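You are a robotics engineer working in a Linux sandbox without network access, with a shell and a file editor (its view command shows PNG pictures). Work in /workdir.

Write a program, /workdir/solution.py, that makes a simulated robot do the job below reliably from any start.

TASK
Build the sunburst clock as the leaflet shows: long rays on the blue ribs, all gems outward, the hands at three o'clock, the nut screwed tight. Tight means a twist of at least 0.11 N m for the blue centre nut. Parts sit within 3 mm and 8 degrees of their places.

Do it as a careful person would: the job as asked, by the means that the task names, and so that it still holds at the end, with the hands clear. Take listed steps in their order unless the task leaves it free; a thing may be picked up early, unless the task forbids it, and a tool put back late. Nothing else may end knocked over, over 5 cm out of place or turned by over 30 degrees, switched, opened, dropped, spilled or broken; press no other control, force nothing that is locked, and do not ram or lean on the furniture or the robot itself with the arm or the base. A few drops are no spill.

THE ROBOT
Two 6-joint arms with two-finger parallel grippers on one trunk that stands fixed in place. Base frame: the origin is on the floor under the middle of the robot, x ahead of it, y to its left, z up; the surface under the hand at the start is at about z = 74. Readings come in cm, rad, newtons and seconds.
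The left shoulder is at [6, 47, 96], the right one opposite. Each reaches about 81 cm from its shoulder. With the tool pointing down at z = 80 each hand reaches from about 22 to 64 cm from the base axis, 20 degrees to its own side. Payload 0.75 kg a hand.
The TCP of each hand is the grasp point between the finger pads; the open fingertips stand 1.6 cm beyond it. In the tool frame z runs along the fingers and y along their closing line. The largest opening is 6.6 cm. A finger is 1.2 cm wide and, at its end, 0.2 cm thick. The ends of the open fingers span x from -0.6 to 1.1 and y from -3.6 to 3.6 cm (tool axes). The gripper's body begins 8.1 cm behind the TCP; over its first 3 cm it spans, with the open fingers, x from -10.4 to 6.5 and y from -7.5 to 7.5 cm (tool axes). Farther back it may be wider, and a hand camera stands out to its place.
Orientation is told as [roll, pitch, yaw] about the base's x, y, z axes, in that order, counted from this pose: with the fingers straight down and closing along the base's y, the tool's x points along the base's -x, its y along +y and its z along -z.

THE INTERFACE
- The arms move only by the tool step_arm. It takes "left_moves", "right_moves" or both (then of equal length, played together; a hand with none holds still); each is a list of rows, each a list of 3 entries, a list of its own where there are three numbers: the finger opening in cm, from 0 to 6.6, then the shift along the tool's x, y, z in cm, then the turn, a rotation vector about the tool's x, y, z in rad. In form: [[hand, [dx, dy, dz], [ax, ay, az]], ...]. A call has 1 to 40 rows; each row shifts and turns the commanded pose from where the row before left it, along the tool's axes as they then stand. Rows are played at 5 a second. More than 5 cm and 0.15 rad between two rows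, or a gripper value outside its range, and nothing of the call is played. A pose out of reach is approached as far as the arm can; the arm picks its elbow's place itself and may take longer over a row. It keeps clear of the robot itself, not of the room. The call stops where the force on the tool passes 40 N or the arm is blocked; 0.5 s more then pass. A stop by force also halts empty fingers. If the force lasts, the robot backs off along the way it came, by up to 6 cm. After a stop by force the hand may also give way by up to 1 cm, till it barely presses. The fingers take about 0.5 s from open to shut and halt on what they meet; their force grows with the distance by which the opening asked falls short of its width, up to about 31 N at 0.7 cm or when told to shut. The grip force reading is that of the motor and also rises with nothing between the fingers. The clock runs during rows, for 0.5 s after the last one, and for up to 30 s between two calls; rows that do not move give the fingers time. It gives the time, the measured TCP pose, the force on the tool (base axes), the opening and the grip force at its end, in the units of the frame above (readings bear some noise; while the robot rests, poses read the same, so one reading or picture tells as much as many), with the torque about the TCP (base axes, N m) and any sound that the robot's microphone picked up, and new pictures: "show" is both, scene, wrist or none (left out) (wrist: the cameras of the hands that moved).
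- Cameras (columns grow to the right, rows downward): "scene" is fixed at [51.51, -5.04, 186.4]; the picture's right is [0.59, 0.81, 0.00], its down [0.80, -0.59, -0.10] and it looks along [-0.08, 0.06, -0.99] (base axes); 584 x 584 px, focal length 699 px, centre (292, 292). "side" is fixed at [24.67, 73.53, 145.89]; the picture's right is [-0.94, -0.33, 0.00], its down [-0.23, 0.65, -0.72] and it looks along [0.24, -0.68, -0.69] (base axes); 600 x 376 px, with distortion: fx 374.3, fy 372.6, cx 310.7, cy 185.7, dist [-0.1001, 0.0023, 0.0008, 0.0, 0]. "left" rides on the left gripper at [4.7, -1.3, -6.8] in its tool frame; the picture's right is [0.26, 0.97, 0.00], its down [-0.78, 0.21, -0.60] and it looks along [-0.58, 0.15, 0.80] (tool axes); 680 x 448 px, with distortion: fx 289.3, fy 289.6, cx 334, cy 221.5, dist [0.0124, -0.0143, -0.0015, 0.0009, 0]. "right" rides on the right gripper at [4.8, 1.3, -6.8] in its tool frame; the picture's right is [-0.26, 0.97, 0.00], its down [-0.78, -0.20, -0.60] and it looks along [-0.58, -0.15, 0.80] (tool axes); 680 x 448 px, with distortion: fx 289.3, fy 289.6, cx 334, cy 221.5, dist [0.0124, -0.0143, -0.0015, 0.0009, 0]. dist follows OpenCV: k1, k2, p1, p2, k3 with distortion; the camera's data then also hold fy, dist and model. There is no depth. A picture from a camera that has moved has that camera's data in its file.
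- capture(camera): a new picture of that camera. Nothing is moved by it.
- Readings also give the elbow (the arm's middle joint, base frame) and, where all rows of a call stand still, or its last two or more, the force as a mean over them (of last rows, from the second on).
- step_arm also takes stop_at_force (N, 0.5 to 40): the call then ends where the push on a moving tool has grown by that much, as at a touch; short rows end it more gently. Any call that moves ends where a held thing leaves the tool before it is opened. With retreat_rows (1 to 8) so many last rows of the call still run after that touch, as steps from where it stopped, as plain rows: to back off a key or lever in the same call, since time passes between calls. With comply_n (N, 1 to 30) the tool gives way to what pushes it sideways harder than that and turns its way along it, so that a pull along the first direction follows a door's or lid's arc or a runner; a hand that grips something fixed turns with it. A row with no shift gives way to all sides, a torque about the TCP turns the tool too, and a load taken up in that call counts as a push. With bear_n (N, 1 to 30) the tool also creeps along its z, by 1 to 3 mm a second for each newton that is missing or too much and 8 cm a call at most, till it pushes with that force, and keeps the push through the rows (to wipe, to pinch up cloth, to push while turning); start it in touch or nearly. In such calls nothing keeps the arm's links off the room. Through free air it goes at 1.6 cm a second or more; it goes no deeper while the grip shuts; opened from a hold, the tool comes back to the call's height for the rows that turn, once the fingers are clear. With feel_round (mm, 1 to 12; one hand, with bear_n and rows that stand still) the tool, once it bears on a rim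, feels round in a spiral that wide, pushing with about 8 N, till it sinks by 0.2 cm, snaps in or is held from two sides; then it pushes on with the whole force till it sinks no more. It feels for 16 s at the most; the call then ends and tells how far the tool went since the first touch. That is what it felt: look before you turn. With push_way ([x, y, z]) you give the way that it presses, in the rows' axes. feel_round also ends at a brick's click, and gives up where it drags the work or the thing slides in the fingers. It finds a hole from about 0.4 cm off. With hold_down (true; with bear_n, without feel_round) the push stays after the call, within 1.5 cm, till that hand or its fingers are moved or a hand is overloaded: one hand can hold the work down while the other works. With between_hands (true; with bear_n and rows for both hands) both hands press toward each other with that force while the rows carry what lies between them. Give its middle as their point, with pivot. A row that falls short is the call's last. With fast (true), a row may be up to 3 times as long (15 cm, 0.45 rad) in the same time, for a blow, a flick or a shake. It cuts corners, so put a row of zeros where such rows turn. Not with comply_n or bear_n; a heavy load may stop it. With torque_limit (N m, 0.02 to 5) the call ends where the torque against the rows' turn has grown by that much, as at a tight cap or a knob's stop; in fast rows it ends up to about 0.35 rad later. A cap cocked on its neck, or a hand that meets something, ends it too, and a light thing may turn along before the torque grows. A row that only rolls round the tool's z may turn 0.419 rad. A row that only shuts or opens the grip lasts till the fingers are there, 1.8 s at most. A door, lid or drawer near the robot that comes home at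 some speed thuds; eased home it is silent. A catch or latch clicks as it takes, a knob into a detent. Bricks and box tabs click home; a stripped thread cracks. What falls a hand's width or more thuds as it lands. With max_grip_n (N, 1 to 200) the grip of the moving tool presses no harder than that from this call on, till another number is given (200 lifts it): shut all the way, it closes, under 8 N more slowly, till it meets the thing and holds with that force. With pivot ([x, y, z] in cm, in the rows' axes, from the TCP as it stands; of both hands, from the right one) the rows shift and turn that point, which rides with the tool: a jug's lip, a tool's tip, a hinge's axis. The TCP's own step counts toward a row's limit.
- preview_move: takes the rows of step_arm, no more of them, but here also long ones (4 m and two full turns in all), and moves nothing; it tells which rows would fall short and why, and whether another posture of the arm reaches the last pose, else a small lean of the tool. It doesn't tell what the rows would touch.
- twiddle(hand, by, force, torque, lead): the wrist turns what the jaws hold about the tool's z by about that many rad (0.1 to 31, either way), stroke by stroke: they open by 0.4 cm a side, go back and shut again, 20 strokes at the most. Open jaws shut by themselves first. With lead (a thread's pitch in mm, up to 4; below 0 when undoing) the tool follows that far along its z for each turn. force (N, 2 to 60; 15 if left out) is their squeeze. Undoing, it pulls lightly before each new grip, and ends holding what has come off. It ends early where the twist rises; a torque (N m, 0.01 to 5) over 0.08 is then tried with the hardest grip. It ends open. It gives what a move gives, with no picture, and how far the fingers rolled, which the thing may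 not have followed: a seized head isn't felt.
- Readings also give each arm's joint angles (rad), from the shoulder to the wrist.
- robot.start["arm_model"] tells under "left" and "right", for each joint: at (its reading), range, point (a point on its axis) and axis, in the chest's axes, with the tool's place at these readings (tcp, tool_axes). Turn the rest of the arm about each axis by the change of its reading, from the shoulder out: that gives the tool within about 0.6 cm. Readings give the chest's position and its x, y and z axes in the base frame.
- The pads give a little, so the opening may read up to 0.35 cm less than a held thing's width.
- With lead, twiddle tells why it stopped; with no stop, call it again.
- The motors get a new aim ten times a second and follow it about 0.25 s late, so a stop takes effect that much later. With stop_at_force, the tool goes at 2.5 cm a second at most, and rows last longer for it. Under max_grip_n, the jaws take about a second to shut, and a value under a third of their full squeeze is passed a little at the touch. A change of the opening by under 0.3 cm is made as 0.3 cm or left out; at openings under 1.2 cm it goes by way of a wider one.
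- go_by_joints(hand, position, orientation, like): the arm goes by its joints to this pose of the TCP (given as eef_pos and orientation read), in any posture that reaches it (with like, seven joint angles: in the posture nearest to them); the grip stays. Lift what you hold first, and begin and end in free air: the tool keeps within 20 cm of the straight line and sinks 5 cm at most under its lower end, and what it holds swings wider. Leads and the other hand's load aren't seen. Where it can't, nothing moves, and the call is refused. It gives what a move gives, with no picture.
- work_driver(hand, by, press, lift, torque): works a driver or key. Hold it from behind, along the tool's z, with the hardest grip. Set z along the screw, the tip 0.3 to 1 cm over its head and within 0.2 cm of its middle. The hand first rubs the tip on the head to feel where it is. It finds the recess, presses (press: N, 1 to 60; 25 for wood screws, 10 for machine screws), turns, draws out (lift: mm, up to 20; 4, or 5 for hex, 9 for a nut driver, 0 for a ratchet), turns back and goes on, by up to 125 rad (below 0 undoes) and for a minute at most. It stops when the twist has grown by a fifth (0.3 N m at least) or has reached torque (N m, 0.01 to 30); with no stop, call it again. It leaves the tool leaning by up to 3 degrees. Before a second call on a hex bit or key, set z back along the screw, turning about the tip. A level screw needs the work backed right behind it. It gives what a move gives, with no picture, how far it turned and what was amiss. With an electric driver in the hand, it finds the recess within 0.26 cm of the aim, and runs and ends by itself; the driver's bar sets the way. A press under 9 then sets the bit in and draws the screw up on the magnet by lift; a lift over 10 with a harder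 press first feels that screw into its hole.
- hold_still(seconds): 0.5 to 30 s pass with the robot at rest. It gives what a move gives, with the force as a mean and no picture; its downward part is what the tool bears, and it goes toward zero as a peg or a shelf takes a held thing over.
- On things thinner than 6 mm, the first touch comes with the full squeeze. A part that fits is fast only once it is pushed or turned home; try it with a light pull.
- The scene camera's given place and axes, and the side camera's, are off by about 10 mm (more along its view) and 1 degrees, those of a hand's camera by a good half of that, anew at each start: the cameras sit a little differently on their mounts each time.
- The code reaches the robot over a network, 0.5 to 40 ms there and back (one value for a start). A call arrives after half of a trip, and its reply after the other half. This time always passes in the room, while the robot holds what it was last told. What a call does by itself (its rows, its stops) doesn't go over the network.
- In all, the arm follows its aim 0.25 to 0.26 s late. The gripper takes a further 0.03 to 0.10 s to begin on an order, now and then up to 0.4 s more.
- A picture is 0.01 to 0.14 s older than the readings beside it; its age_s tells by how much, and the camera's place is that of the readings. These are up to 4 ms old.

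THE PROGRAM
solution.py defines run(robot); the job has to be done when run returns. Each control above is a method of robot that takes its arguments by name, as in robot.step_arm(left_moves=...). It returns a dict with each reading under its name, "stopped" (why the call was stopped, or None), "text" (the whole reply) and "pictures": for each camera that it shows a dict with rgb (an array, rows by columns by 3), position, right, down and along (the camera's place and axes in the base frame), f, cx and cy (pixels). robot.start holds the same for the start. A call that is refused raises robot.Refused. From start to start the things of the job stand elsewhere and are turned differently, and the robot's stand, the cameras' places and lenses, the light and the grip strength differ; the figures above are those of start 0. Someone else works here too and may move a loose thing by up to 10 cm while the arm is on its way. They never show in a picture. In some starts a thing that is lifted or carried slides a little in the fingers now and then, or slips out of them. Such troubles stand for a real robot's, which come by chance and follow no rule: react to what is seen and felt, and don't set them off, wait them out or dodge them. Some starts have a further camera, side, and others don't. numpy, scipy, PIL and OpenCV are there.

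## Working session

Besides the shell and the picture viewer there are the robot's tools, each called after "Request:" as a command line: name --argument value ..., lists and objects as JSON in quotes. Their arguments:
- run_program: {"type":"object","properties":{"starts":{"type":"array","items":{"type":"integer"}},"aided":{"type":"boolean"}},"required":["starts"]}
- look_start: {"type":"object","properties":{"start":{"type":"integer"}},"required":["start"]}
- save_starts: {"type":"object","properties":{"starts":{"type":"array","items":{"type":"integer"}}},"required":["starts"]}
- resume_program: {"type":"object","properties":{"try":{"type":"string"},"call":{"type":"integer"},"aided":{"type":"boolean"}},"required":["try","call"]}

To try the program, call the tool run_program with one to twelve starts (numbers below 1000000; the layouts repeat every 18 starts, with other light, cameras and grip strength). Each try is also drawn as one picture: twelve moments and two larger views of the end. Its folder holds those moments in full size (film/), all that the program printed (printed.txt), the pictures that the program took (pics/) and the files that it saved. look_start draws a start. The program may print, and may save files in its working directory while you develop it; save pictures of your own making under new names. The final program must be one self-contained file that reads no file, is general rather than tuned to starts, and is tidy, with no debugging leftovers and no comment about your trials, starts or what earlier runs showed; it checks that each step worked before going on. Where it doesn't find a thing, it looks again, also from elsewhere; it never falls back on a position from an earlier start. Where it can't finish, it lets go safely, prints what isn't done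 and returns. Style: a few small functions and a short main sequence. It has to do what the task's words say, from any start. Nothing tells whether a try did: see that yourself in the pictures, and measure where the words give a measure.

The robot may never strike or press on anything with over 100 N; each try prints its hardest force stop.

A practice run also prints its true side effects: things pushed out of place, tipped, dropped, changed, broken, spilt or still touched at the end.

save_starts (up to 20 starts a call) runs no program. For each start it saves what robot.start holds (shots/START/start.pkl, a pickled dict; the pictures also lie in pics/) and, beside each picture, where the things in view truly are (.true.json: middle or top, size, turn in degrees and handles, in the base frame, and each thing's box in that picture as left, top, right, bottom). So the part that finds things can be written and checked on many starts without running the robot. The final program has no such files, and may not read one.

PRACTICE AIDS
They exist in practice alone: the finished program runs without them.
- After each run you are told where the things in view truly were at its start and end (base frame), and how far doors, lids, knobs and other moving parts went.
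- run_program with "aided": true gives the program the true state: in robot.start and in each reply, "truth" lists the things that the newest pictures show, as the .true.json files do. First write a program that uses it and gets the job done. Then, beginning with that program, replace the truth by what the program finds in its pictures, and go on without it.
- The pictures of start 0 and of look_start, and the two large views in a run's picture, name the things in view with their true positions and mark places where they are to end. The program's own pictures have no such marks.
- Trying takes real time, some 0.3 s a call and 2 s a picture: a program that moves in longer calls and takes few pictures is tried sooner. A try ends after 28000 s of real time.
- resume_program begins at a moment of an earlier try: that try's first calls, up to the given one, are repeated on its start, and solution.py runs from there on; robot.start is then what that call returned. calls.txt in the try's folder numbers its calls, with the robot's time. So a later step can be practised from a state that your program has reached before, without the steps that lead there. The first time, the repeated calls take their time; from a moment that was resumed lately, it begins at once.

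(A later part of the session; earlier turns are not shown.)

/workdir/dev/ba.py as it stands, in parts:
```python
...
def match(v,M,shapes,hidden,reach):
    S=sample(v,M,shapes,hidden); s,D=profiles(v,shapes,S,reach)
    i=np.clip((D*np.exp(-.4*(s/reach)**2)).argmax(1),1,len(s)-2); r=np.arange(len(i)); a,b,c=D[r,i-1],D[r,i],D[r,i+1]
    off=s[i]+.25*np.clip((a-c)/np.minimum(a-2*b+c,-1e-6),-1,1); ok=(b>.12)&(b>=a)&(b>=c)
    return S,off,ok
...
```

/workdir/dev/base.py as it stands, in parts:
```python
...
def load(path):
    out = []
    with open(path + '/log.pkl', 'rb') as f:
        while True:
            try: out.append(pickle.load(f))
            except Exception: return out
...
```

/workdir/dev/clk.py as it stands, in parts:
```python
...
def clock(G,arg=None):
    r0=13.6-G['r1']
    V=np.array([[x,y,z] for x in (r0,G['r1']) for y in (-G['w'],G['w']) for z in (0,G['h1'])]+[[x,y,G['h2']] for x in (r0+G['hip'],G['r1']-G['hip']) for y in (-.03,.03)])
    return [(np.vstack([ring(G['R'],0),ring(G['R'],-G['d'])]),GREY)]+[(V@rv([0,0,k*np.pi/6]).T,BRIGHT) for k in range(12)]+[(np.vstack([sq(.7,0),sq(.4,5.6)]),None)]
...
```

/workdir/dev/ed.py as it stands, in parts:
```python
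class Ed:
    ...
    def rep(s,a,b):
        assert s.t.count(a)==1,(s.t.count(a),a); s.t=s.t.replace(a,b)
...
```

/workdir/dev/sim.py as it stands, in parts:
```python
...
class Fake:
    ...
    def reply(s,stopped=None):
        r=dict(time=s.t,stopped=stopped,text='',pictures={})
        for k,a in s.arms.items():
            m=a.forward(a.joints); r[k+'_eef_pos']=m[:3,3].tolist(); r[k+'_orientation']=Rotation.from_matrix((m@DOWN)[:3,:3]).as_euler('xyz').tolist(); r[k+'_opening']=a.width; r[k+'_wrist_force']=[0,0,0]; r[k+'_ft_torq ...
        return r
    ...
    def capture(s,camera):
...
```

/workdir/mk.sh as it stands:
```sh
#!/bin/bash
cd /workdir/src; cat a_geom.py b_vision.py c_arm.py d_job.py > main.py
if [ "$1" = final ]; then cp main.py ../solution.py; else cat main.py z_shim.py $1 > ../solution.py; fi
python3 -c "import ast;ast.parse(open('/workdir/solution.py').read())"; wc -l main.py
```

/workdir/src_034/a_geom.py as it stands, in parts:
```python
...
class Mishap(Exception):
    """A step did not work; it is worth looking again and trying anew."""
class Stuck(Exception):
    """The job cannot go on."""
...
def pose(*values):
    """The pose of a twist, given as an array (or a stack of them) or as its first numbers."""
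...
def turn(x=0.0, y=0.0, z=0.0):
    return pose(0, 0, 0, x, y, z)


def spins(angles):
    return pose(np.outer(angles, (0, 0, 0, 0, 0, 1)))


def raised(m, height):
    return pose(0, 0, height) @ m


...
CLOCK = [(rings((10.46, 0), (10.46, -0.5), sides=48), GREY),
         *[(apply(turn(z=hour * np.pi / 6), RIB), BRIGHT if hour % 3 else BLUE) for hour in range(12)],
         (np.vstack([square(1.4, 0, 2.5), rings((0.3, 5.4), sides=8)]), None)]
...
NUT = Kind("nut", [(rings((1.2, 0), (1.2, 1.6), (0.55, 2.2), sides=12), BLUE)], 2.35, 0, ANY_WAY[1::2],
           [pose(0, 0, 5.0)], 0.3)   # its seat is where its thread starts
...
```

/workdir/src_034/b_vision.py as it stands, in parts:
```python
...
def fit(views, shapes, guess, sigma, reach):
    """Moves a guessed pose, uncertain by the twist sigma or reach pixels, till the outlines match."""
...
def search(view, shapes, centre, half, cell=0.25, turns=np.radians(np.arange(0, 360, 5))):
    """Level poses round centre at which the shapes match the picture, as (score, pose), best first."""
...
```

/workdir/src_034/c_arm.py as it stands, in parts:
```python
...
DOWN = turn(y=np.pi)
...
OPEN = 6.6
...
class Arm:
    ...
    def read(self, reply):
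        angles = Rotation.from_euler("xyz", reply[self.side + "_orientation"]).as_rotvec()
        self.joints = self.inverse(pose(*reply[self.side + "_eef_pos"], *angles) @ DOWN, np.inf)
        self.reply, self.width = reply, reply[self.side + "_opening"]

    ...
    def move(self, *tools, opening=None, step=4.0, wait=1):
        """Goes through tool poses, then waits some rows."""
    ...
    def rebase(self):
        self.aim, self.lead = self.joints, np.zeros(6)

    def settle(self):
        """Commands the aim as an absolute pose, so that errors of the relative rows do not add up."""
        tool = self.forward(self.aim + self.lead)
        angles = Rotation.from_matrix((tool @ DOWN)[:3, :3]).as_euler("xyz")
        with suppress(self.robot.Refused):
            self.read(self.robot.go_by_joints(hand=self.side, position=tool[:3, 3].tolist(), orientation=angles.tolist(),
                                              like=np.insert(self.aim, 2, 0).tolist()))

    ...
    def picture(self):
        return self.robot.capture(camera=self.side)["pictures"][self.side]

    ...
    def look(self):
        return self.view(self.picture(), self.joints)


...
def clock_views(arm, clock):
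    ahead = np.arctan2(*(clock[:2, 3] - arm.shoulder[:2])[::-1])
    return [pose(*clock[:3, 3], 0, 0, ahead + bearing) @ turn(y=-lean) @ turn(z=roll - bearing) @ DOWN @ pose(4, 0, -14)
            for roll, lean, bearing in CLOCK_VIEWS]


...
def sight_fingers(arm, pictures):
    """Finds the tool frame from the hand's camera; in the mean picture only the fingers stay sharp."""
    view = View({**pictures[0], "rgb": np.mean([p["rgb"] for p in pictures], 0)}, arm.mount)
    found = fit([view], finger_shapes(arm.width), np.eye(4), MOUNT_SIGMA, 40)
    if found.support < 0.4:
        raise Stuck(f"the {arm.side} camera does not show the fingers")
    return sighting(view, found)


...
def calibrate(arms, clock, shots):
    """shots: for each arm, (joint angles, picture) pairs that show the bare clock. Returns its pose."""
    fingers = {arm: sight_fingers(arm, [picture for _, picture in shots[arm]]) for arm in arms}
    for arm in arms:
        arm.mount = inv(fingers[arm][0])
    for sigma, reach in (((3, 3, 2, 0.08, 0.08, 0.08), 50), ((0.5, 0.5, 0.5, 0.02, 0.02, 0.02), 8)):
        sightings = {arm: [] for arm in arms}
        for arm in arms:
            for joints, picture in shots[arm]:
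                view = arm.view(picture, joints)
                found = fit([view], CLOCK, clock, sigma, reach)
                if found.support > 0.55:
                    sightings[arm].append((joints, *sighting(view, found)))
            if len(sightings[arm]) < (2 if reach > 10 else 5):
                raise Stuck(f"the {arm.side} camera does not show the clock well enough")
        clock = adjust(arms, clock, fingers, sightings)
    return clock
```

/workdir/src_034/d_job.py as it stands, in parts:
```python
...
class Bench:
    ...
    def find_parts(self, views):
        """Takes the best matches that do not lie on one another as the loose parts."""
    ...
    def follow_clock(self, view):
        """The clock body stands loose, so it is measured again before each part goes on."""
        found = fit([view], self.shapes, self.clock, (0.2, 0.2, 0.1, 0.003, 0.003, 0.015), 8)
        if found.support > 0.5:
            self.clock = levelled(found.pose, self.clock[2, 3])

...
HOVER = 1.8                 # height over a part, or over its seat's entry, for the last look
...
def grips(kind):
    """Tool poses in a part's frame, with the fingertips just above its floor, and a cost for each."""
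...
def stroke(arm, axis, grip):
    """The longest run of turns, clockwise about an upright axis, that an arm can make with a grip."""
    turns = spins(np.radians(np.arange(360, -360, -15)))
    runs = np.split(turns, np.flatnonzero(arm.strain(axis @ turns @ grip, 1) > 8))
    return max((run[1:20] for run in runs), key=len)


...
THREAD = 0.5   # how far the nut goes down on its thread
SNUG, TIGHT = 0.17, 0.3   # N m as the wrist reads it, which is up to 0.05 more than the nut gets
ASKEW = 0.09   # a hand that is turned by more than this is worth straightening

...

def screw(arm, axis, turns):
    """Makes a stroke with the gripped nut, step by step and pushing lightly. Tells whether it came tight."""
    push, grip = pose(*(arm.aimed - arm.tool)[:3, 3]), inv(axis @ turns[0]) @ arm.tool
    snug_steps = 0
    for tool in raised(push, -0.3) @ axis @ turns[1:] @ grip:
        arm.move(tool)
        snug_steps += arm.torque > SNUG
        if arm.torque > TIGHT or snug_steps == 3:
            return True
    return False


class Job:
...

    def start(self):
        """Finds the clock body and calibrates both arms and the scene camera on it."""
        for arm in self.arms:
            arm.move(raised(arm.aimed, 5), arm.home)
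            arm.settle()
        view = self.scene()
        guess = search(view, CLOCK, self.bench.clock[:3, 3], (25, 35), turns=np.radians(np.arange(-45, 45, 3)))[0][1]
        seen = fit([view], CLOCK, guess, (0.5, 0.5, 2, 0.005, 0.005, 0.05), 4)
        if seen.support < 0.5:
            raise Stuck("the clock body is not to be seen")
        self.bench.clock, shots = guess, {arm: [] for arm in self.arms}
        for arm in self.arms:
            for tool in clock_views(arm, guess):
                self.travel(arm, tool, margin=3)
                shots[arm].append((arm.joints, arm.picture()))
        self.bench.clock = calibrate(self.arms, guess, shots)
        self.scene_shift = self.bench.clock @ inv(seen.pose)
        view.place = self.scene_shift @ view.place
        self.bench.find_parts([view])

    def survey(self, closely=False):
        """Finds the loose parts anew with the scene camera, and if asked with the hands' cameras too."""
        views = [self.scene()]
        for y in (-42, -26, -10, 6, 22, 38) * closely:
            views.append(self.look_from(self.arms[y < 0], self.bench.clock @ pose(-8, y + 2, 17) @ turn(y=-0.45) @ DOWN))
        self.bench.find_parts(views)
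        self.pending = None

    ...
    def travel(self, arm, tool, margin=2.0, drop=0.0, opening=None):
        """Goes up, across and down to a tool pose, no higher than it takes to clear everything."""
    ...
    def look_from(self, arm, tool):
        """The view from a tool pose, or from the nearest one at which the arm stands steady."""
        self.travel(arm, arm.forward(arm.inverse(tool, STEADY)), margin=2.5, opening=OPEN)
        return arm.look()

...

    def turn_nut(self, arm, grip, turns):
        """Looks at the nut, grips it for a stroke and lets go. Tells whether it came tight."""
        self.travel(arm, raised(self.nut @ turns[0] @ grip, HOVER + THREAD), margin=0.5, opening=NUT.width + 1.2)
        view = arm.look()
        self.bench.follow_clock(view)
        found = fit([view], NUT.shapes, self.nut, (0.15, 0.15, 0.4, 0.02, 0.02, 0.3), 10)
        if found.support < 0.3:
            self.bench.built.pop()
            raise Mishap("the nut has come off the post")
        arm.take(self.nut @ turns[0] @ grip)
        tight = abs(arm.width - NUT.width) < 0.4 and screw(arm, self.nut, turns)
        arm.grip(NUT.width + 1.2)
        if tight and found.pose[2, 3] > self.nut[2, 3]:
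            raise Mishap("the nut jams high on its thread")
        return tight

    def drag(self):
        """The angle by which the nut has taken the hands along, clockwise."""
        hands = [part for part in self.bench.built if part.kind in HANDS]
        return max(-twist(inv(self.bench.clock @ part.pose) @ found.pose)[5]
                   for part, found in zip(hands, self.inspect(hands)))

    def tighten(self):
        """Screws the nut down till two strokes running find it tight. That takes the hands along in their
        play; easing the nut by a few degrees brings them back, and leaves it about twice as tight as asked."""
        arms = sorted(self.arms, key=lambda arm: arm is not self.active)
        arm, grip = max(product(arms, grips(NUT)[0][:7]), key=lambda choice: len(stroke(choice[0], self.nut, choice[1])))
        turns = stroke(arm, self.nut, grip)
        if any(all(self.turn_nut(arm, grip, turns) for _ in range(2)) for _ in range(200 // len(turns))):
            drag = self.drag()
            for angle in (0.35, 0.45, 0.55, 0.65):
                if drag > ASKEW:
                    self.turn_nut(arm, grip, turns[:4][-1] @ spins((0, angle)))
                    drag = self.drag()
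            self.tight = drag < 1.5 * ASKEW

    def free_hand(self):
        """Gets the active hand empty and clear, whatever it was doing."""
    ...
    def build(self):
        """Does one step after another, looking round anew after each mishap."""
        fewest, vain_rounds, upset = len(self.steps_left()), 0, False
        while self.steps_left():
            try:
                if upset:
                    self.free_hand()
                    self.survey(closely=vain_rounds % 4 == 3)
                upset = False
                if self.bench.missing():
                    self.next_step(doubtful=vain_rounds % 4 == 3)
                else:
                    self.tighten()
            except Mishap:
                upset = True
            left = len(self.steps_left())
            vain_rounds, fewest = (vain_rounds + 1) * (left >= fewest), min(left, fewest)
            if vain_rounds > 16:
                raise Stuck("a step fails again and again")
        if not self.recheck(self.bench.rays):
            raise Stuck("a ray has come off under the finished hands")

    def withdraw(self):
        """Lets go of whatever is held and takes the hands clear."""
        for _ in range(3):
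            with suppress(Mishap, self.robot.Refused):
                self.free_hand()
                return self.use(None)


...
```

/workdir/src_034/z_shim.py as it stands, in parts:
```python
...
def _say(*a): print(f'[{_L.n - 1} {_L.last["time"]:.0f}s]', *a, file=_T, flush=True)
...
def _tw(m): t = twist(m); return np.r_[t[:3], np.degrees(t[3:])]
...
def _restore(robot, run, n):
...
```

```bash
cd /workdir; cat /tmp/x_nut6.py; echo ------; cat /tmp/x_nut4.py; ls -d runs/* | tr '\n' ' ' | cut -c1-3000
```

```text
def _run(robot):
    global ORDER, TIGHT
    job = _restore(robot, '014_start8', 390); arm = job.active; seat = NUT.seats[0]
    turns = stroke(arm, job.bench.clock @ seat, inv(job.held.pose)); print(job.seat(seat @ turns[0]))
    screw(arm, job.bench.clock @ seat, turns); job.let_go(); job.bench.built.append(Part(NUT, seat))
    def axis(): return raised(job.bench.clock @ NUT.seats[0], -THREAD / 2)
    arms = sorted(job.arms, key=lambda arm: arm is not job.active)
    arm, grip = max(product(arms, grips(NUT)[0][:7]), key=lambda choice: len(stroke(choice[0], axis(), choice[1])))
    turns = stroke(arm, axis(), grip)
    def say(tag):
        r = robot.capture(camera=arm.side); T = {t['name']: t for t in r['truth']}
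        g = lambda n: (T[n]['yaw'], T[n]['centre'][2]) if n in T else None
        _say('EXP', tag, 'tool %.0f aim %.0f' % (np.degrees(arm.joints[5]), np.degrees(arm.aim[5])), 'T %.2f' % arm.torque, 'w', arm.width, 'nut', g('blue centre nut'), 'min', g('minute hand'), 'hour', g('hour hand'), 'dial', g('clock dial'))
    TIGHT = 0.14
    for _ in range(22):
        job.travel(arm, raised(axis() @ turns[0] @ grip, HOVER + THREAD), margin=0.5, opening=NUT.width + 1.2)
        job.look_at_nut(); say('look'); arm.take(axis() @ turns[0] @ grip)
        done = screw(arm, axis(), turns); say('end'); arm.grip(NUT.width + 1.2)
        if done: break
    for limit in (0.2, 0.3, 0.4):
        job.travel(arm, raised(axis() @ turns[2] @ grip, HOVER + THREAD), margin=0.5, opening=NUT.width + 1.2)
        job.look_at_nut(); say('look'); arm.take(axis() @ turns[2] @ grip); say('grip')
        push, g = pose(*(arm.aimed - arm.tool)[:3, 3]), inv(axis() @ turns[2]) @ arm.tool
        at = lambda a: raised(push, -0.3) @ axis() @ turns[2] @ turn(z=-np.radians(a)) @ g
        for a in range(8, 130, 8):
            arm.move(at(a)); say('fwd')
            if arm.torque > limit: break
        if limit > 0.25:
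            for b in range(4, 29, 4): arm.move(at(a - b)); say('back')
        arm.grip(NUT.width + 1.2); say('open')
    job.withdraw()
------
def _nutlook(job, tag):
    arm = job.active; v = arm.look()
    f = fit([v], NUT.shapes, job.bench.clock @ pose(0, 0, 4.8), (0.2, 0.2, 0.5, 0.02, 0.02, 0.3), 12)
    print('NUTLOOK', tag, _tw(inv(job.bench.clock) @ f.pose)[:3], round(f.support, 2), 'tool', (inv(job.bench.clock) @ arm.tool)[:3, 3], arm.width)
    return f.support
def _run(robot):
    job = _restore(robot, '014_start8', 390); arm = job.active; seat = NUT.seats[0]
    tool = job.bench.clock @ seat @ inv(job.held.pose)
    def say(tag): print(tag, 'j6 %.2f/%.2f' % (arm.joints[5], arm.aim[5]), 'h %.2f' % (arm.tool - tool)[2, 3], 'xy', (arm.tool - tool)[:2, 3], 'w', arm.width, 'Fz', arm.reply['left_wrist_force'][2], 'T', arm.reply['left_ft_torque'][2], 't', arm.reply['time'])
    for h in (1.9, 1.3, 0.9): lag = arm.glide(raised(tool, h))
    arm.move(raised(arm.aimed, -0.5), step=0.3); say('down')
    def roll(to, dz=0, **k):
        q = arm.aim.copy(); q[5] = to; arm.move(raised(arm.forward(q + arm.offsets), dz), **k)
    try:
        for stroke in range(9):
            roll(2.6, torque_limit=0.13); say(f's{stroke}')
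            arm.grip(3.3)
            if _nutlook(job, stroke) < 0.4: return
            roll(2.6 - 10 * np.pi / 6, dz=0.6 - (arm.tool - tool)[2, 3]); arm.grip(0); say('regrip')
    except Mishap as e:
        say('stop'); print(arm.reply['text'][-130:])
    r = robot.hold_still(seconds=1); arm.read(r); say('still')
    for i in range(4):
        q = arm.aim.copy(); q[5] += 0.05; arm.move(arm.forward(q + arm.offsets), wait=3); say('more'); print([l for l in arm.reply['text'].split('\n') if 'sound' in l or 'torque' in l and 'left' in l])
    arm.grip(3.3); _nutlook(job, 'open'); arm.move(raised(arm.tool, 5)); _nutlook(job, 'end')
runs/002_start0 runs/003_start7 runs/004_start0 runs/005_start0 runs/005_start12 runs/005_start3 runs/005_start4 runs/006_start3 runs/007_start3 runs/008_start0 runs/008_start17 runs/009_start0 runs/009_start17 runs/010_start0 runs/010_start17 runs/011_start17 runs/012_start17 runs/013_start0 runs/013_start13 runs/013_start14 runs/013_start3 runs/013_start7 runs/013_start8 runs/014_start0 runs/014_start14 runs/014_start3 runs/014_start7 runs/014_start8 runs/015_start8 runs/016_start8 runs/017_start8 runs/018_start0 runs/018_start12 runs/018_start14 runs/018_start15 runs/018_start3 runs/018_start8 runs/019_start18 runs/019_start21 runs/019_start25 runs/019_start26 runs/019_start30 runs/019_start32 runs/020_start0 runs/021_start0 runs/021_start17 runs/022_start8 runs/023_start37 runs/023_start39 runs/023_start43 runs/023_start49 runs/023_start50 runs/023_start51 runs/024_start49 runs/024_start51 runs/025_start49 runs/026_start49 runs/026_start51 runs/026_start67 runs/027_start49 runs/027_start67 runs/028_start40 runs/028_start41 runs/028_start44 runs/028_start57 runs/028_start67 runs/028_start69 runs/029_start44 runs/029_start62 runs/030_start58 runs/030_start59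 runs/030_start65 runs/030_start70 runs/030_start80 runs/030_start85 runs/031_start20 runs/031_start23 runs/031_start24 runs/031_start27 runs/031_start28 runs/031_start31 runs/032_start28 runs/033_start19 runs/033_start33 runs/033_start35 runs/033_start36 runs/033_start61 runs/033_start76 runs/034_start48 runs/034_start52 runs/034_start61 runs/034_start68 runs/034_start76 runs/034_start85 
```

```bash
cd /workdir; cat > /tmp/x_nut7.py <<'E'
def _run(robot):
    job = _restore(robot, '034_start68', 470); arm = job.active
    arm.opening = OPEN; arm.rebase(); arm.settle()
    arms = sorted(job.arms, key=lambda arm: arm is not job.active)
    arm, grip = max(product(arms, grips(NUT)[0][:7]), key=lambda choice: len(stroke(choice[0], job.nut, choice[1])))
    turns = stroke(arm, job.nut, grip)
    def say(tag):
        T = {t['name']: t for t in (arm.reply.get('truth') or [])}
        if not T: T = {t['name']: t for t in robot.capture(camera=arm.side)['truth']}
        g = lambda n: T[n]['yaw'] if n in T else None
        _say('EXP', tag, 'tool %.0f aim %.0f' % (np.degrees(arm.joints[5]), np.degrees(arm.aim[5])), 'T %.2f' % arm.torque, 'Fz', arm.push, 'w', arm.width, 'nut', g('blue centre nut'), 'min', g('minute hand'), 'hour', g('hour hand'), 'dial', g('clock dial'))
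    def take(start):
        job.travel(arm, raised(job.nut @ start @ grip, HOVER + THREAD), margin=0.5, opening=NUT.width + 1.2)
        job.bench.follow_clock(arm.look()); say('look'); arm.take(job.nut @ start @ grip); say('grip')
        push, g = pose(*(arm.aimed - arm.tool)[:3, 3]), inv(job.nut @ start) @ arm.tool
        return lambda a: raised(push, -0.3) @ job.nut @ start @ turn(z=np.radians(a)) @ g
    at = take(turns[4])
    for a in range(3, 40, 3):
        arm.move(at(a)); say(f'back {a}')
        if arm.torque < -0.12: break
    for _ in range(4): arm.move(wait=15); say('hold')
    for b in range(a + 3, a + 13, 3):
        arm.move(at(b)); say(f'back {b}'); arm.move(wait=20); say('hold')
    arm.grip(NUT.width + 1.2); say('open')
    job.drag()
    at = take(turns[5])
    for a in range(4, 61, 4):
        arm.move(at(a)); say(f'back {a}')
    arm.grip(NUT.width + 1.2); say('open')
    at = take(turns[1])
    for a in range(4, 90, 4):
        arm.move(at(-a)); say(f'fwd {a}')
        if a in (20, 40): arm.move(wait=20); say('hold')
        if arm.torque > 0.33: break
    arm.grip(NUT.width + 1.2); say('open')
    job.withdraw()
E
./mk.sh /tmp/x_nut7.py
```

```text
1275 main.py
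```

Request:
resume_program --try "034_start68" --call 720 --aided true

```text
start 68: the program ran to its end; ended at 1547 s after 80 calls; force stops 0; side effects: none; picture: runs/035_start68/film.png
truly, at the start (base frame, cm): long ray middle [56.3, 33.2, 75.5], turned -123.0 degrees; short ray middle [45.9, -47.7, 75.8], turned -143.0 degrees; short ray middle [44.6, -41.4, 75.8], turned -88.0 degrees; long ray middle [61.3, 20.6, 75.8], turned -99.0 degrees; short ray middle [46.3, -34.3, 75.8], turned 88.0 degrees; short ray middle [36.9, -22.7, 75.6], turned -70.0 degrees; long ray middle [63.8, 13.5, 75.8], turned -90.0 degrees; short ray middle [43.9, 26.1, 75.8], turned -146.0 degrees; short ray middle [44.5, 18.5, 75.8], turned -91.0 degrees; long ray middle [63.8, 8.6, 75.8], turned -89.0 degrees; short ray middle [44.5, 13.5, 75.8], turned -92.0 degrees; short ray middle [37.0, 6.7, 75.7], turned 135.0 degrees; clock dial middle [60.8, -35.0, 75.7], turned 38.0 degrees; hour hand middle [63.3, -48.5, 75.4], turned -90.0 degrees; minute hand middle [54.2, -48.5, 75.4], turned -90.0 degrees; blue centre nut middle [51.4, 17.1, 76.1], turned 54.0 degrees
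truly, at the end (base frame, cm): long ray middle [54.3, -2.0, 77.9], turned -1.0 degrees; short ray middle [47.3, -14.9, 77.9], turned 119.0 degrees; short ray middle [57.9, -18.0, 77.9], turned -151.0 degrees; long ray middle [45.0, -10.9, 77.9], turned 89.0 degrees; short ray middle [50.0, -17.8, 77.9], turned 149.0 degrees; short ray middle [60.8, -15.2, 77.9], turned -121.0 degrees; long ray middle [63.2, -11.3, 77.9], turned -91.0 degrees; short ray middle [50.4, -4.2, 77.9], turned 29.0 degrees; short ray middle [61.0, -7.4, 77.9], turned -61.0 degrees; long ray middle [53.9, -20.2, 77.9], turned 179.0 degrees; short ray middle [58.2, -4.4, 77.9], turned -31.0 degrees; short ray middle [47.4, -7.0, 77.9], turned 59.0 degrees; clock dial middle [54.1, -11.1, 79.0], turned -92.0 degrees; hour hand middle [53.9, -12.4, 80.2], turned 172.0 degrees; minute hand middle [56.2, -11.5, 81.1], turned -99.0 degrees; blue centre nut middle [54.1, -11.1, 82.6], turned -52.0 degrees
cpu 5 sim 1547.3 calls 81
```

```bash
cd /workdir; grep -E "EXP|DRAG" runs/035_start68/trace.txt | cut -c1-160
```

```text
[3 1414s] EXP look tool -6 aim -6 T 0.02 Fz 2.3 w 3.57 nut -49.0 min -99.0 hour 172.0 dial -92.0
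[6 1418s] EXP grip tool -5 aim -5 T 0.10 Fz 1.4 w 2.31 nut -49.0 min -99.0 hour 172.0 dial -92.0
[7 1419s] EXP back 3 tool -8 aim -9 T -0.04 Fz 3.9 w 2.31 nut -48.0 min -98.0 hour 173.0 dial -91.0
[8 1420s] EXP back 6 tool -10 aim -12 T -0.17 Fz 4.7 w 2.31 nut -47.0 min -97.0 hour 174.0 dial -91.0
[9 1424s] EXP hold tool -11 aim -12 T -0.04 Fz 3.1 w 2.31 nut -46.0 min -97.0 hour 174.0 dial -91.0
[10 1427s] EXP hold tool -12 aim -12 T 0.04 Fz 4.1 w 2.31 nut -46.0 min -96.0 hour 175.0 dial -91.0
[11 1431s] EXP hold tool -12 aim -12 T 0.02 Fz 3.8 w 2.31 nut -46.0 min -96.0 hour 175.0 dial -91.0
[12 1434s] EXP hold tool -12 aim -12 T 0.03 Fz 4.4 w 2.31 nut -46.0 min -96.0 hour 175.0 dial -91.0
[13 1435s] EXP back 9 tool -14 aim -16 T -0.16 Fz 2.4 w 2.31 nut -46.0 min -96.0 hour 175.0 dial -91.0
[14 1440s] EXP hold tool -15 aim -16 T -0.06 Fz 3.3 w 2.31 nut -45.0 min -95.0 hour 176.0 dial -91.0
[15 1441s] EXP back 12 tool -18 aim -19 T -0.11 Fz 1.5 w 2.31 nut -45.0 min -95.0 hour 176.0 dial -91.0
[16 1445s] EXP hold tool -18 aim -19 T -0.01 Fz 2.6 w 2.31 nut -44.0 min -95.0 hour 176.0 dial -91.0
[17 1446s] EXP back 15 tool -22 aim -22 T -0.06 Fz 2.1 w 2.27 nut -44.0 min -94.0 hour 177.0 dial -91.0
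[18 1450s] EXP hold tool -22 aim -22 T 0.02 Fz 4.2 w 2.27 nut -43.0 min -94.0 hour 177.0 dial -90.0
[19 1452s] EXP back 18 tool -25 aim -26 T -0.08 Fz 1.0 w 2.27 nut -43.0 min -94.0 hour 177.0 dial -90.0
[20 1456s] EXP hold tool -25 aim -26 T 0.00 Fz 2.1 w 2.27 nut -42.0 min -93.0 hour 178.0 dial -90.0
[21 1458s] EXP open tool -25 aim -26 T 0.01 Fz 0.0 w 3.57 nut -42.0 min -93.0 hour 178.0 dial -90.0
[27 1474s] DRAG 3.2
[29 1482s] EXP look tool 12 aim 12 T -0.01 Fz 3.3 w 3.57 nut -42.0 min -93.0 hour 178.0 dial -90.0
[32 1486s] EXP grip tool 10 aim 10 T -0.02 Fz 8.1 w 2.24 nut -42.0 min -93.0 hour 178.0 dial -90.0
[33 1487s] EXP back 4 tool 7 aim 5 T -0.17 Fz 7.0 w 2.24 nut -40.0 min -93.0 hour 178.0 dial -90.0
[34 1488s] EXP back 8 tool 3 aim 1 T -0.26 Fz 7.0 w 2.24 nut -37.0 min -92.0 hour 179.0 dial -90.0
[35 1488s] EXP back 12 tool -3 aim -4 T -0.14 Fz 4.1 w 2.24 nut -32.0 min -91.0 hour 180.0 dial -90.0
[36 1489s] EXP back 16 tool -6 aim -9 T -0.22 Fz 3.5 w 2.24 nut -29.0 min -90.0 hour -179.0 dial -90.0
[37 1490s] EXP back 20 tool -12 aim -13 T -0.17 Fz 4.0 w 2.24 nut -24.0 min -90.0 hour -179.0 dial -90.0
[38 1491s] EXP back 24 tool -17 aim -18 T -0.09 Fz 4.3 w 2.24 nut -20.0 min -89.0 hour -178.0 dial -89.0
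[39 1492s] EXP back 28 tool -21 aim -22 T -0.13 Fz 3.5 w 2.24 nut -16.0 min -88.0 hour -177.0 dial -89.0
[40 1493s] EXP back 32 tool -26 aim -27 T -0.06 Fz 4.4 w 2.24 nut -12.0 min -88.0 hour -177.0 dial -89.0
[41 1494s] EXP back 36 tool -30 aim -31 T -0.10 Fz 3.0 w 2.24 nut -8.0 min -87.0 hour -176.0 dial -89.0
[42 1495s] EXP back 40 tool -35 aim -36 T -0.07 Fz 4.8 w 2.24 nut -3.0 min -86.0 hour -175.0 dial -89.0
[43 1496s] EXP back 44 tool -39 aim -40 T -0.08 Fz 4.6 w 2.24 nut 1.0 min -86.0 hour -175.0 dial -89.0
[44 1497s] EXP back 48 tool -43 aim -44 T -0.11 Fz 7.3 w 2.24 nut 5.0 min -85.0 hour -174.0 dial -89.0
[45 1498s] EXP back 52 tool -47 aim -48 T -0.10 Fz 4.0 w 2.24 nut 8.0 min -84.0 hour -174.0 dial -89.0
[46 1498s] EXP back 56 tool -51 aim -52 T -0.04 Fz 4.3 w 2.24 nut 12.0 min -84.0 hour -173.0 dial -89.0
[47 1499s] EXP back 60 tool -56 aim -57 T -0.05 Fz 4.7 w 2.24 nut 17.0 min -83.0 hour -173.0 dial -89.0
[48 1502s] EXP open tool -56 aim -57 T -0.05 Fz 0.3 w 3.53 nut 17.0 min -83.0 hour -173.0 dial -89.0
[50 1504s] EXP look tool -56 aim -56 T -0.02 Fz 1.3 w 3.53 nut 17.0 min -83.0 hour -173.0 dial -89.0
[53 1508s] EXP grip tool -57 aim -57 T -0.02 Fz 2.4 w 2.2 nut 16.0 min -84.0 hour -173.0 dial -89.0
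[54 1509s] EXP fwd 4 tool -54 aim -53 T 0.04 Fz 5.4 w 2.2 nut 16.0 min -84.0 hour -173.0 dial -89.0
[55 1510s] EXP fwd 8 tool -50 aim -49 T 0.13 Fz 2.6 w 2.17 nut 15.0 min -85.0 hour -174.0 dial -90.0
[56 1511s] EXP fwd 12 tool -46 aim -45 T 0.13 Fz 2.1 w 2.17 nut 11.0 min -86.0 hour -175.0 dial -90.0
[57 1512s] EXP fwd 16 tool -42 aim -41 T 0.13 Fz -1.1 w 2.17 nut 7.0 min -87.0 hour -176.0 dial -90.0
[58 1513s] EXP fwd 20 tool -38 aim -36 T 0.13 Fz 1.4 w 2.17 nut 4.0 min -87.0 hour -176.0 dial -90.0
[59 1517s] EXP hold tool -37 aim -36 T 0.02 Fz -1.8 w 2.17 nut 3.0 min -88.0 hour -177.0 dial -90.0
[60 1518s] EXP fwd 24 tool -34 aim -32 T 0.20 Fz 1.3 w 2.17 nut 0.0 min -88.0 hour -177.0 dial -90.0
[61 1519s] EXP fwd 28 tool -29 aim -28 T 0.13 Fz 1.8 w 2.17 nut -4.0 min -89.0 hour -178.0 dial -90.0
[62 1520s] EXP fwd 32 tool -24 aim -23 T 0.18 Fz 0.8 w 2.17 nut -8.0 min -90.0 hour -179.0 dial -90.0
[63 1521s] EXP fwd 36 tool -21 aim -19 T 0.23 Fz 1.6 w 2.17 nut -11.0 min -90.0 hour -179.0 dial -90.0
[64 1522s] EXP fwd 40 tool -15 aim -14 T 0.16 Fz 0.5 w 2.17 nut -16.0 min -91.0 hour 180.0 dial -91.0
[65 1527s] EXP hold tool -15 aim -14 T 0.10 Fz -3.6 w 2.17 nut -16.0 min -91.0 hour 180.0 dial -91.0
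[66 1528s] EXP fwd 44 tool -11 aim -10 T 0.19 Fz -0.4 w 2.17 nut -20.0 min -92.0 hour 179.0 dial -91.0
[67 1528s] EXP fwd 48 tool -7 aim -5 T 0.22 Fz -2.0 w 2.17 nut -23.0 min -93.0 hour 178.0 dial -91.0
[68 1529s] EXP fwd 52 tool -2 aim -0 T 0.26 Fz -2.2 w 2.17 nut -27.0 min -94.0 hour 177.0 dial -91.0
[69 1530s] EXP fwd 56 tool 2 aim 4 T 0.30 Fz -3.3 w 2.17 nut -31.0 min -94.0 hour 177.0 dial -91.0
[70 1531s] EXP fwd 60 tool 7 aim 9 T 0.26 Fz -2.4 w 2.17 nut -35.0 min -95.0 hour 176.0 dial -92.0
[71 1532s] EXP fwd 64 tool 12 aim 14 T 0.31 Fz 0.6 w 2.17 nut -39.0 min -96.0 hour 175.0 dial -92.0
[72 1533s] EXP fwd 68 tool 16 aim 18 T 0.28 Fz 6.2 w 2.17 nut -42.0 min -97.0 hour 174.0 dial -92.0
[73 1534s] EXP fwd 72 tool 21 aim 23 T 0.31 Fz 7.0 w 2.17 nut -46.0 min -98.0 hour 173.0 dial -92.0
[74 1535s] EXP fwd 76 tool 25 aim 27 T 0.32 Fz 8.4 w 2.17 nut -49.0 min -98.0 hour 173.0 dial -92.0
[75 1536s] EXP fwd 80 tool 29 aim 32 T 0.40 Fz 6.6 w 2.17 nut -52.0 min -99.0 hour 172.0 dial -92.0
[76 1537s] EXP open tool 32 aim 32 T 0.06 Fz 0.3 w 3.57 nut -52.0 min -99.0 hour 172.0 dial -92.0
```

```bash
cd /workdir/dev; cat ed.py; python3 - <<'E'
from ed import Ed
with Ed('d_job.py') as e:
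    e.rep('ASKEW = 0.09   # a hand that is turned by more than this is worth straightening',
          'ASKEW = 0.07   # a hand that is turned by more than this is worth straightening\nEASING = spins(0.05 * np.arange(7))')
    e.rep('def screw(arm, axis, turns):', 'def screw(arm, axis, turns, wait=1):')
    e.rep('''        arm.move(tool)
        snug_steps''', '''        arm.move(tool, wait=wait)
        snug_steps''')
    e.rep('def turn_nut(self, arm, grip, turns):', 'def turn_nut(self, arm, grip, turns, wait=1):')
    e.rep('and screw(arm, self.nut, turns)', 'and screw(arm, self.nut, turns, wait)')
    e.rep('''That takes the hands along in their
        play; easing the nut by a few degrees brings them back, and leaves it about twice as tight as asked."""''',
          '''That takes the hands along in their
        play. Turned back gently, with pauses, the nut stays tight on them and brings them back."""''')
    e.rep('''            for angle in (0.35, 0.45, 0.55, 0.65):
                if drag > ASKEW:
                    self.turn_nut(arm, grip, turns[:4][-1] @ spins((0, angle)))
                    drag = self.drag()
            self.tight = drag < 1.5 * ASKEW''', '''            for _ in range(4):
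                if drag > ASKEW:
                    self.turn_nut(arm, grip, turns[:4][-1] @ EASING, wait=20)
                    drag = self.drag()
            self.tight = drag < 1.6 * ASKEW''')
    s=open('/workdir/src/d_job.py').read()
    a=s.index('    def start(self):'); b=s.index('    def survey(self')
    e.rep(s[a:b], '''    def find_clock(self, view):
        """Seeks the clock body in a view and calibrates both arms on it. Returns where the view has it."""
        guess = search(view, CLOCK, self.bench.clock[:3, 3], (25, 35), turns=np.radians(np.arange(-45, 45, 3)))[0][1]
        if fit([view], CLOCK, guess, (1, 1, 3, 0.08, 0.08, 0.08), 15).support < 0.5:
            raise Mishap("the clock body is not in the picture")
        self.bench.clock, shots = guess, {arm: [] for arm in self.arms}
        for arm in self.arms:
            for tool in clock_views(arm, guess):
                self.travel(arm, tool, margin=3)
                shots[arm].append((arm.joints, arm.picture()))
        self.bench.clock = calibrate(self.arms, guess, shots)
        return fit([view], CLOCK, guess, (0.5, 0.5, 2, 0.005, 0.005, 0.05), 4).pose

    def start(self):
        """Finds the clock body and the parts with the scene camera, failing that with the hands' cameras."""
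        for arm in self.arms:
            arm.move(raised(arm.aimed, 5), arm.home)
            arm.settle()
        with suppress(Mishap):
            view = self.scene()
            seen = self.find_clock(view)
            self.scene_shift = self.bench.clock @ inv(seen)
            view.place = self.scene_shift @ view.place
            return self.bench.find_parts([view])
        for arm in self.arms:
            with suppress(Mishap):
                self.find_clock(self.look_from(arm, self.bench.clock @ pose(-6, 0, 24) @ turn(y=-0.1) @ DOWN))
                return self.survey(closely=True)
        raise Stuck("the clock body is not to be seen")

''')
    e.rep('''            except Mishap:
                upset = True''', '''            except (Mishap, ValueError):   # the latter where a fit or a choice has nothing to go on
                upset = True''')
    e.rep("with suppress(Mishap, self.robot.Refused):\n                self.free_hand()", "with suppress(Mishap, ValueError):\n                self.free_hand()")
with Ed('c_arm.py') as e:
    e.rep('raise Stuck(f"the {arm.side} camera does not show the fingers")','raise Mishap(f"the {arm.side} camera does not show the fingers")')
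    e.rep('raise Stuck(f"the {arm.side} camera does not show the clock well enough")','raise Mishap(f"the {arm.side} camera does not show the clock well enough")')
E
cd /workdir; sed -i 's/lambda r, arm, axis, turns: _say(.   screw/lambda r, arm, axis, turns, *w: _say('"'"'   screw/' src/z_shim.py; grep -n "'screw'" src/z_shim.py | cut -c1-140
cat > /tmp/x_st.py <<'E'
def _run(robot):
    job = Job(robot); real = job.scene; seen = []
    def scene():
        view = real()
        if not seen: view.image[..., :3] = 100
        seen.append(1); return view
    job.scene = scene
    job.start(); print(_tw(job.bench.clock)); print([(p.kind.name, p.pose[:2, 3].round(1).tolist()) for p in job.bench.loose]); job.withdraw()
E
./mk.sh /tmp/x_st.py
```

```text
class Ed:
    def __init__(s,p): s.p='/workdir/src/'+p; s.t=open(s.p).read()
    def rep(s,a,b):
        assert s.t.count(a)==1,(s.t.count(a),a); s.t=s.t.replace(a,b)
    def between(s,a,b,new):
        assert s.t.count(a)==1,(s.t.count(a),a); i=s.t.index(a); j=s.t.index(b,i) if b else len(s.t); s.t=s.t[:i]+new+s.t[j:]
    def __enter__(s): return s
    def __exit__(s,e,*a):
        if not e: open(s.p,'w').write(s.t)
79:        if fr.f_code.co_name == 'screw': _say('      turn', 'j6 %.2f/%.2f' % (arm.joints[5], arm.aim[5]), 'torque %.2f' % arm.torque)
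83:    _wrap(me, 'screw', lambda r, arm, axis, turns, *w: _say('   screw', r, len(turns), 'torque %.2f' % arm.torque, 'nut', (inv(axis) @ ar
1286 main.py
```

Request:
run_program --starts '[68,48]' --aided true

```text
start 68: the program ran to its end; ended at 127 s after 58 calls; force stops 0; side effects: none; picture: runs/036_start68/film.png
truly, at the start (base frame, cm): long ray middle [56.3, 33.2, 75.5], turned -123.0 degrees; short ray middle [45.9, -47.7, 75.8], turned -143.0 degrees; short ray middle [44.6, -41.4, 75.8], turned -88.0 degrees; long ray middle [61.3, 20.6, 75.8], turned -99.0 degrees; short ray middle [46.3, -34.3, 75.8], turned 88.0 degrees; short ray middle [36.9, -22.7, 75.6], turned -70.0 degrees; long ray middle [63.8, 13.5, 75.8], turned -90.0 degrees; short ray middle [43.9, 26.1, 75.8], turned -146.0 degrees; short ray middle [44.5, 18.5, 75.8], turned -91.0 degrees; long ray middle [63.8, 8.6, 75.8], turned -89.0 degrees; short ray middle [44.5, 13.5, 75.8], turned -92.0 degrees; short ray middle [37.0, 6.7, 75.7], turned 135.0 degrees; clock dial middle [60.8, -35.0, 75.7], turned 38.0 degrees; hour hand middle [63.3, -48.5, 75.4], turned -90.0 degrees; minute hand middle [54.2, -48.5, 75.4], turned -90.0 degrees; blue centre nut middle [51.4, 17.1, 76.1], turned 54.0 degrees
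truly, at the end (base frame, cm): long ray middle [56.3, 33.2, 75.5], turned -123.0 degrees; short ray middle [45.9, -47.7, 75.8], turned -143.0 degrees; short ray middle [44.6, -41.4, 75.8], turned -88.0 degrees; long ray middle [61.3, 20.6, 75.8], turned -99.0 degrees; short ray middle [46.3, -34.3, 75.8], turned 88.0 degrees; short ray middle [36.9, -22.7, 75.6], turned -70.0 degrees; long ray middle [63.8, 13.5, 75.8], turned -90.0 degrees; short ray middle [43.9, 26.1, 75.8], turned -146.0 degrees; short ray middle [44.5, 18.5, 75.8], turned -91.0 degrees; long ray middle [63.8, 8.6, 75.8], turned -89.0 degrees; short ray middle [44.5, 13.5, 75.8], turned -92.0 degrees; short ray middle [37.0, 6.7, 75.7], turned 135.0 degrees; clock dial middle [60.8, -35.0, 75.7], turned 38.0 degrees; hour hand middle [63.3, -48.5, 75.4], turned -90.0 degrees; minute hand middle [54.2, -48.5, 75.4], turned -90.0 degrees; blue centre nut middle [51.4, 17.1, 76.1], turned 54.0 degrees
[ 53.81 -11.33  77.37   0.     0.     0.28]
[('nut', [49.3, 17.9]), ('dial', [61.3, -34.8]), ('minute hand', [49.1, -49.3]), ('hour hand', [59.6, -49.6]), ('long ray', [59.6, 21.2]), ('long ray', [62.1, 13.9]), ('long ray', [62.1, 8.9]), ('short ray', [34.3, 7.4]), ('short ray', [43.1, -48.6]), ('long ray', [54.6, 34.4]), ('short ray', [33.8, -22.8]), ('short ray', [43.6, -34.8]), ('short ray', [41.6, -42.1]), ('short ray', [42.3, 19.4]), ('short ray', [41.6, 27.4]), ('short ray', [44.6, 18.4])]
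cpu 19 sim 127.2 calls 59

start 48: the program ran to its end; ended at 130 s after 58 calls; force stops 0; side effects: none; picture: runs/036_start48/film.png
truly, at the start (base frame, cm): long ray middle [53.2, 40.3, 75.8], turned 157.0 degrees; short ray middle [32.5, -31.3, 75.8], turned -120.0 degrees; short ray middle [33.9, -25.6, 75.8], turned -75.0 degrees; long ray middle [56.2, 32.8, 75.8], turned -84.0 degrees; short ray middle [32.3, -21.5, 75.8], turned -90.0 degrees; short ray middle [40.9, -15.7, 75.8], turned -25.0 degrees; long ray middle [58.8, 28.5, 75.8], turned -90.0 degrees; short ray middle [40.4, 48.3, 75.5], turned 141.0 degrees; short ray middle [41.3, 34.0, 75.8], turned 72.0 degrees; long ray middle [57.5, 21.6, 75.8], turned -27.0 degrees; short ray middle [37.2, 27.8, 75.8], turned -67.0 degrees; short ray middle [39.6, 23.5, 75.8], turned -90.0 degrees; clock dial middle [52.8, -22.0, 75.7], turned -7.0 degrees; hour hand middle [56.6, -39.3, 75.4], turned 145.0 degrees; minute hand middle [49.2, -33.5, 75.4], turned -90.0 degrees; blue centre nut middle [44.9, 28.1, 76.1], turned -131.0 degrees
truly, at the end (base frame, cm): long ray middle [53.2, 40.3, 75.8], turned 157.0 degrees; short ray middle [32.5, -31.3, 75.8], turned -120.0 degrees; short ray middle [33.9, -25.6, 75.8], turned -75.0 degrees; long ray middle [56.2, 32.8, 75.8], turned -84.0 degrees; short ray middle [32.3, -21.5, 75.8], turned -90.0 degrees; short ray middle [40.9, -15.7, 75.8], turned -25.0 degrees; long ray middle [58.8, 28.5, 75.8], turned -90.0 degrees; short ray middle [40.4, 48.3, 75.5], turned 141.0 degrees; short ray middle [41.3, 34.0, 75.8], turned 72.0 degrees; long ray middle [57.5, 21.6, 75.8], turned -27.0 degrees; short ray middle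 [37.2, 27.8, 75.8], turned -67.0 degrees; short ray middle [39.6, 23.5, 75.8], turned -90.0 degrees; clock dial middle [52.8, -22.0, 75.7], turned -7.0 degrees; hour hand middle [56.6, -39.3, 75.4], turned 145.0 degrees; minute hand middle [49.2, -33.5, 75.4], turned -90.0 degrees; blue centre nut middle [44.9, 28.1, 76.1], turned -131.0 degrees
[49.17  3.81 77.07  0.    0.    0.16]
[('nut', [42.2, 29.5]), ('dial', [53.4, -21.7]), ('minute hand', [43.9, -32.5]), ('hour hand', [54.4, -37.2]), ('long ray', [53.4, 40.8]), ('long ray', [50.7, 41.8]), ('long ray', [56.2, 29.8]), ('long ray', [53.7, 34.3]), ('short ray', [29.4, -30.2]), ('short ray', [37.7, 50.3]), ('short ray', [38.7, 35.5]), ('short ray', [30.9, -24.5]), ('short ray', [41.4, -15.5]), ('short ray', [37.9, -14.7]), ('short ray', [29.4, -20.5]), ('short ray', [55.4, 33.0])]
cpu 18 sim 130.1 calls 59
```

```bash
cd /workdir/dev; python3 - <<'E'
from ed import Ed
with Ed('d_job.py') as e:
    e.rep('''                return self.survey(closely=True)
        raise Stuck''','''                seen = fit([self.scene()], CLOCK, self.bench.clock, (3, 3, 2, 0.005, 0.005, 0.05), 25).pose
                self.scene_shift = self.bench.clock @ inv(seen)
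                return self.survey(closely=True)
        raise Stuck''')
E
cd /workdir; cat > /tmp/x_nut8.py <<'E'
def _run(robot):
    job = _restore(robot, '034_start68', 470); arm = job.active
    arm.opening = OPEN; arm.rebase(); arm.settle()
    job.tighten(); job.withdraw()
E
./mk.sh /tmp/x_nut8.py
```

```text
1288 main.py
```

Request:
resume_program --try "034_start68" --call 720 --aided true

```text
start 68: the program ran to its end; ended at 1516 s after 43 calls; force stops 0; side effects: none; picture: runs/037_start68/film.png
truly, at the start (base frame, cm): long ray middle [56.3, 33.2, 75.5], turned -123.0 degrees; short ray middle [45.9, -47.7, 75.8], turned -143.0 degrees; short ray middle [44.6, -41.4, 75.8], turned -88.0 degrees; long ray middle [61.3, 20.6, 75.8], turned -99.0 degrees; short ray middle [46.3, -34.3, 75.8], turned 88.0 degrees; short ray middle [36.9, -22.7, 75.6], turned -70.0 degrees; long ray middle [63.8, 13.5, 75.8], turned -90.0 degrees; short ray middle [43.9, 26.1, 75.8], turned -146.0 degrees; short ray middle [44.5, 18.5, 75.8], turned -91.0 degrees; long ray middle [63.8, 8.6, 75.8], turned -89.0 degrees; short ray middle [44.5, 13.5, 75.8], turned -92.0 degrees; short ray middle [37.0, 6.7, 75.7], turned 135.0 degrees; clock dial middle [60.8, -35.0, 75.7], turned 38.0 degrees; hour hand middle [63.3, -48.5, 75.4], turned -90.0 degrees; minute hand middle [54.2, -48.5, 75.4], turned -90.0 degrees; blue centre nut middle [51.4, 17.1, 76.1], turned 54.0 degrees
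truly, at the end (base frame, cm): long ray middle [53.9, -2.0, 77.9], turned 1.0 degrees; short ray middle [47.4, -15.2, 77.9], turned 121.0 degrees; short ray middle [58.2, -17.9, 77.9], turned -149.0 degrees; long ray middle [45.0, -11.3, 77.9], turned 91.0 degrees; short ray middle [50.4, -18.0, 77.9], turned 151.0 degrees; short ray middle [61.0, -14.9, 77.9], turned -118.0 degrees; long ray middle [63.2, -10.9, 77.9], turned -88.0 degrees; short ray middle [50.0, -4.4, 77.9], turned 31.0 degrees; short ray middle [60.8, -7.1, 77.9], turned -59.0 degrees; long ray middle [54.3, -20.2, 77.9], turned -179.0 degrees; short ray middle [57.9, -4.3, 77.9], turned -29.0 degrees; short ray middle [47.2, -7.4, 77.9], turned 61.0 degrees; clock dial middle [54.1, -11.1, 79.0], turned -89.0 degrees; hour hand middle [54.1, -12.4, 80.2], turned -179.0 degrees; minute hand middle [56.2, -11.1, 81.1], turned -90.0 degrees; blue centre nut middle [54.1, -11.1, 82.6], turned -39.0 degrees
cpu 7 sim 1516.0 calls 44
```

```bash
cd /workdir; python3 - <<'E'
import sys,re; sys.path.insert(0,'/workdir/dev')
import base, numpy as np, glob
run=sorted(glob.glob('/workdir/runs/037_*'))[0]
L=base.load(run); N={l['n']:l for l in L}
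for t in open(run+'/trace.txt'):
    m=re.match(r'\[(\d+) ',t)
    if m and re.search('turn j6|DRAG|TIGHT|MISHAP|screw',t):
        d={x['name']:x for x in N[int(m[1])]['reply'].get('truth') or []}
        print(t.strip()[:70],'|',*[d[k]['yaw'] for k in ('blue centre nut','minute hand','hour hand','clock dial') if k in d])
E
```

```text
[7 1419s]       turn j6 -1.00/-0.96 torque 0.36 | -52.0 -99.0 172.0 -92.0
[7 1419s]    screw True 10 torque 0.36 nut [-0.01  0.41  0.16] w 2.31  | -52.0 -99.0 172.0 -92.0
[14 1428s]       turn j6 -1.02/-0.97 torque 0.41 | -55.0 -100.0 171.0 -92.0
[14 1428s]    screw True 10 torque 0.41 nut [-0.1   0.1   0.09] w 2.27 | -55.0 -100.0 171.0 -92.0
[21 1446s] DRAG 8.9 | -55.0 -100.0 171.0 -92.0
[27 1462s]       turn j6 -0.45/-0.45 torque -0.02 | -52.0 -98.0 173.0 -91.0
[28 1467s]       turn j6 -0.50/-0.51 torque -0.06 | -50.0 -96.0 175.0 -90.0
[29 1471s]       turn j6 -0.55/-0.57 torque -0.10 | -47.0 -94.0 177.0 -90.0
[30 1476s]       turn j6 -0.61/-0.62 torque -0.08 | -45.0 -93.0 178.0 -90.0
[31 1481s]       turn j6 -0.66/-0.67 torque -0.05 | -42.0 -91.0 -180.0 -89.0
[32 1486s]       turn j6 -0.72/-0.73 torque -0.08 | -39.0 -90.0 -179.0 -89.0
[32 1486s]    screw False 7 torque -0.08 nut [-0.01  0.33  0.22] w 2.2 | -39.0 -90.0 -179.0 -89.0
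[39 1504s] DRAG 0.9 | -39.0 -90.0 -179.0 -89.0
[39 1504s] TIGHT True | -39.0 -90.0 -179.0 -89.0
```

```bash
cd /workdir/dev; python3 - <<'E'
from ed import Ed
with Ed('d_job.py') as e:
    e.rep("turns[:4][-1] @ EASING, wait=20)", "turns[:4][-1] @ EASING[:2 + int(drag / 0.03)], wait=20)")
    e.rep("EASING = spins(0.05 * np.arange(7))", "EASING = spins(0.05 * np.arange(7))   # steps too small to break the nut loose")
E
cd /workdir; ./mk.sh; (cd dev; python3 sim.py 12 slip3 move5 2>&1 | tail -2) & (cd dev; python3 sim.py 14 2>&1 | tail -2); wait
./mk.sh final; python3 -m pyflakes solution.py 2>&1 | head; python3 - <<'E'
import ast,re,collections
s=open('/workdir/solution.py').read(); t=ast.parse(s)
names=[n.name for n in ast.walk(t) if isinstance(n,(ast.FunctionDef,ast.ClassDef))]+[x.id for n in t.body if isinstance(n,ast.Assign) for y in n.targets for x in ast.walk(y) if isinstance(x,ast.Name)]
print('unused',[n for n in names if len(re.findall(r'\b'+n+r'\b',s))<2])
print('max line',max(map(len,s.split('\n'))), 'prints',s.count('print('), 'open(',s.count('open('), 'truth',s.count('truth'))
print(sorted(((n.end_lineno-n.lineno,n.name) for n in ast.walk(t) if isinstance(n,ast.FunctionDef)),reverse=True)[:6])
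E
grep -n -i -E "trial|start [0-9]|earlier|debug|todo" solution.py; md5sum solution.py; cp -r src src_038
```

```text
1288 main.py
cpu 92 sim 1111.6000000000822 calls 674
seated 15 picks 57 screwed 40.5303349834311
cpu 96 sim 1227.400000000105 calls 700
seated 15 picks 55 screwed 40.55214939570027
1288 main.py
python3.13: No module named pyflakes
unused ['__post_init__']
max line 129 prints 1 open( 0 truth 0
[(25, 'fit_next'), (24, '__init__'), (22, 'pick'), (21, 'recognise'), (20, 'find'), (20, 'build')]
70:# borders on it (None: it only hides; ANY: it just differs). Later shapes cover earlier ones.
296:        trials = np.vstack([best, best[random.integers(len(best), size=size)]
298:        scores = -2 * ((trials / sigma) ** 2).sum(1)
300:            steps = o.contrast(np.tensordot(trials - best[0], o.flow, 1), max(1, round(scale / 2)))
302:        best = trials[np.argsort(-scores)[:20 if scale > 1 else 5]]
1b2bdc1bf417d11dd00dad5212b6d8da  solution.py
```

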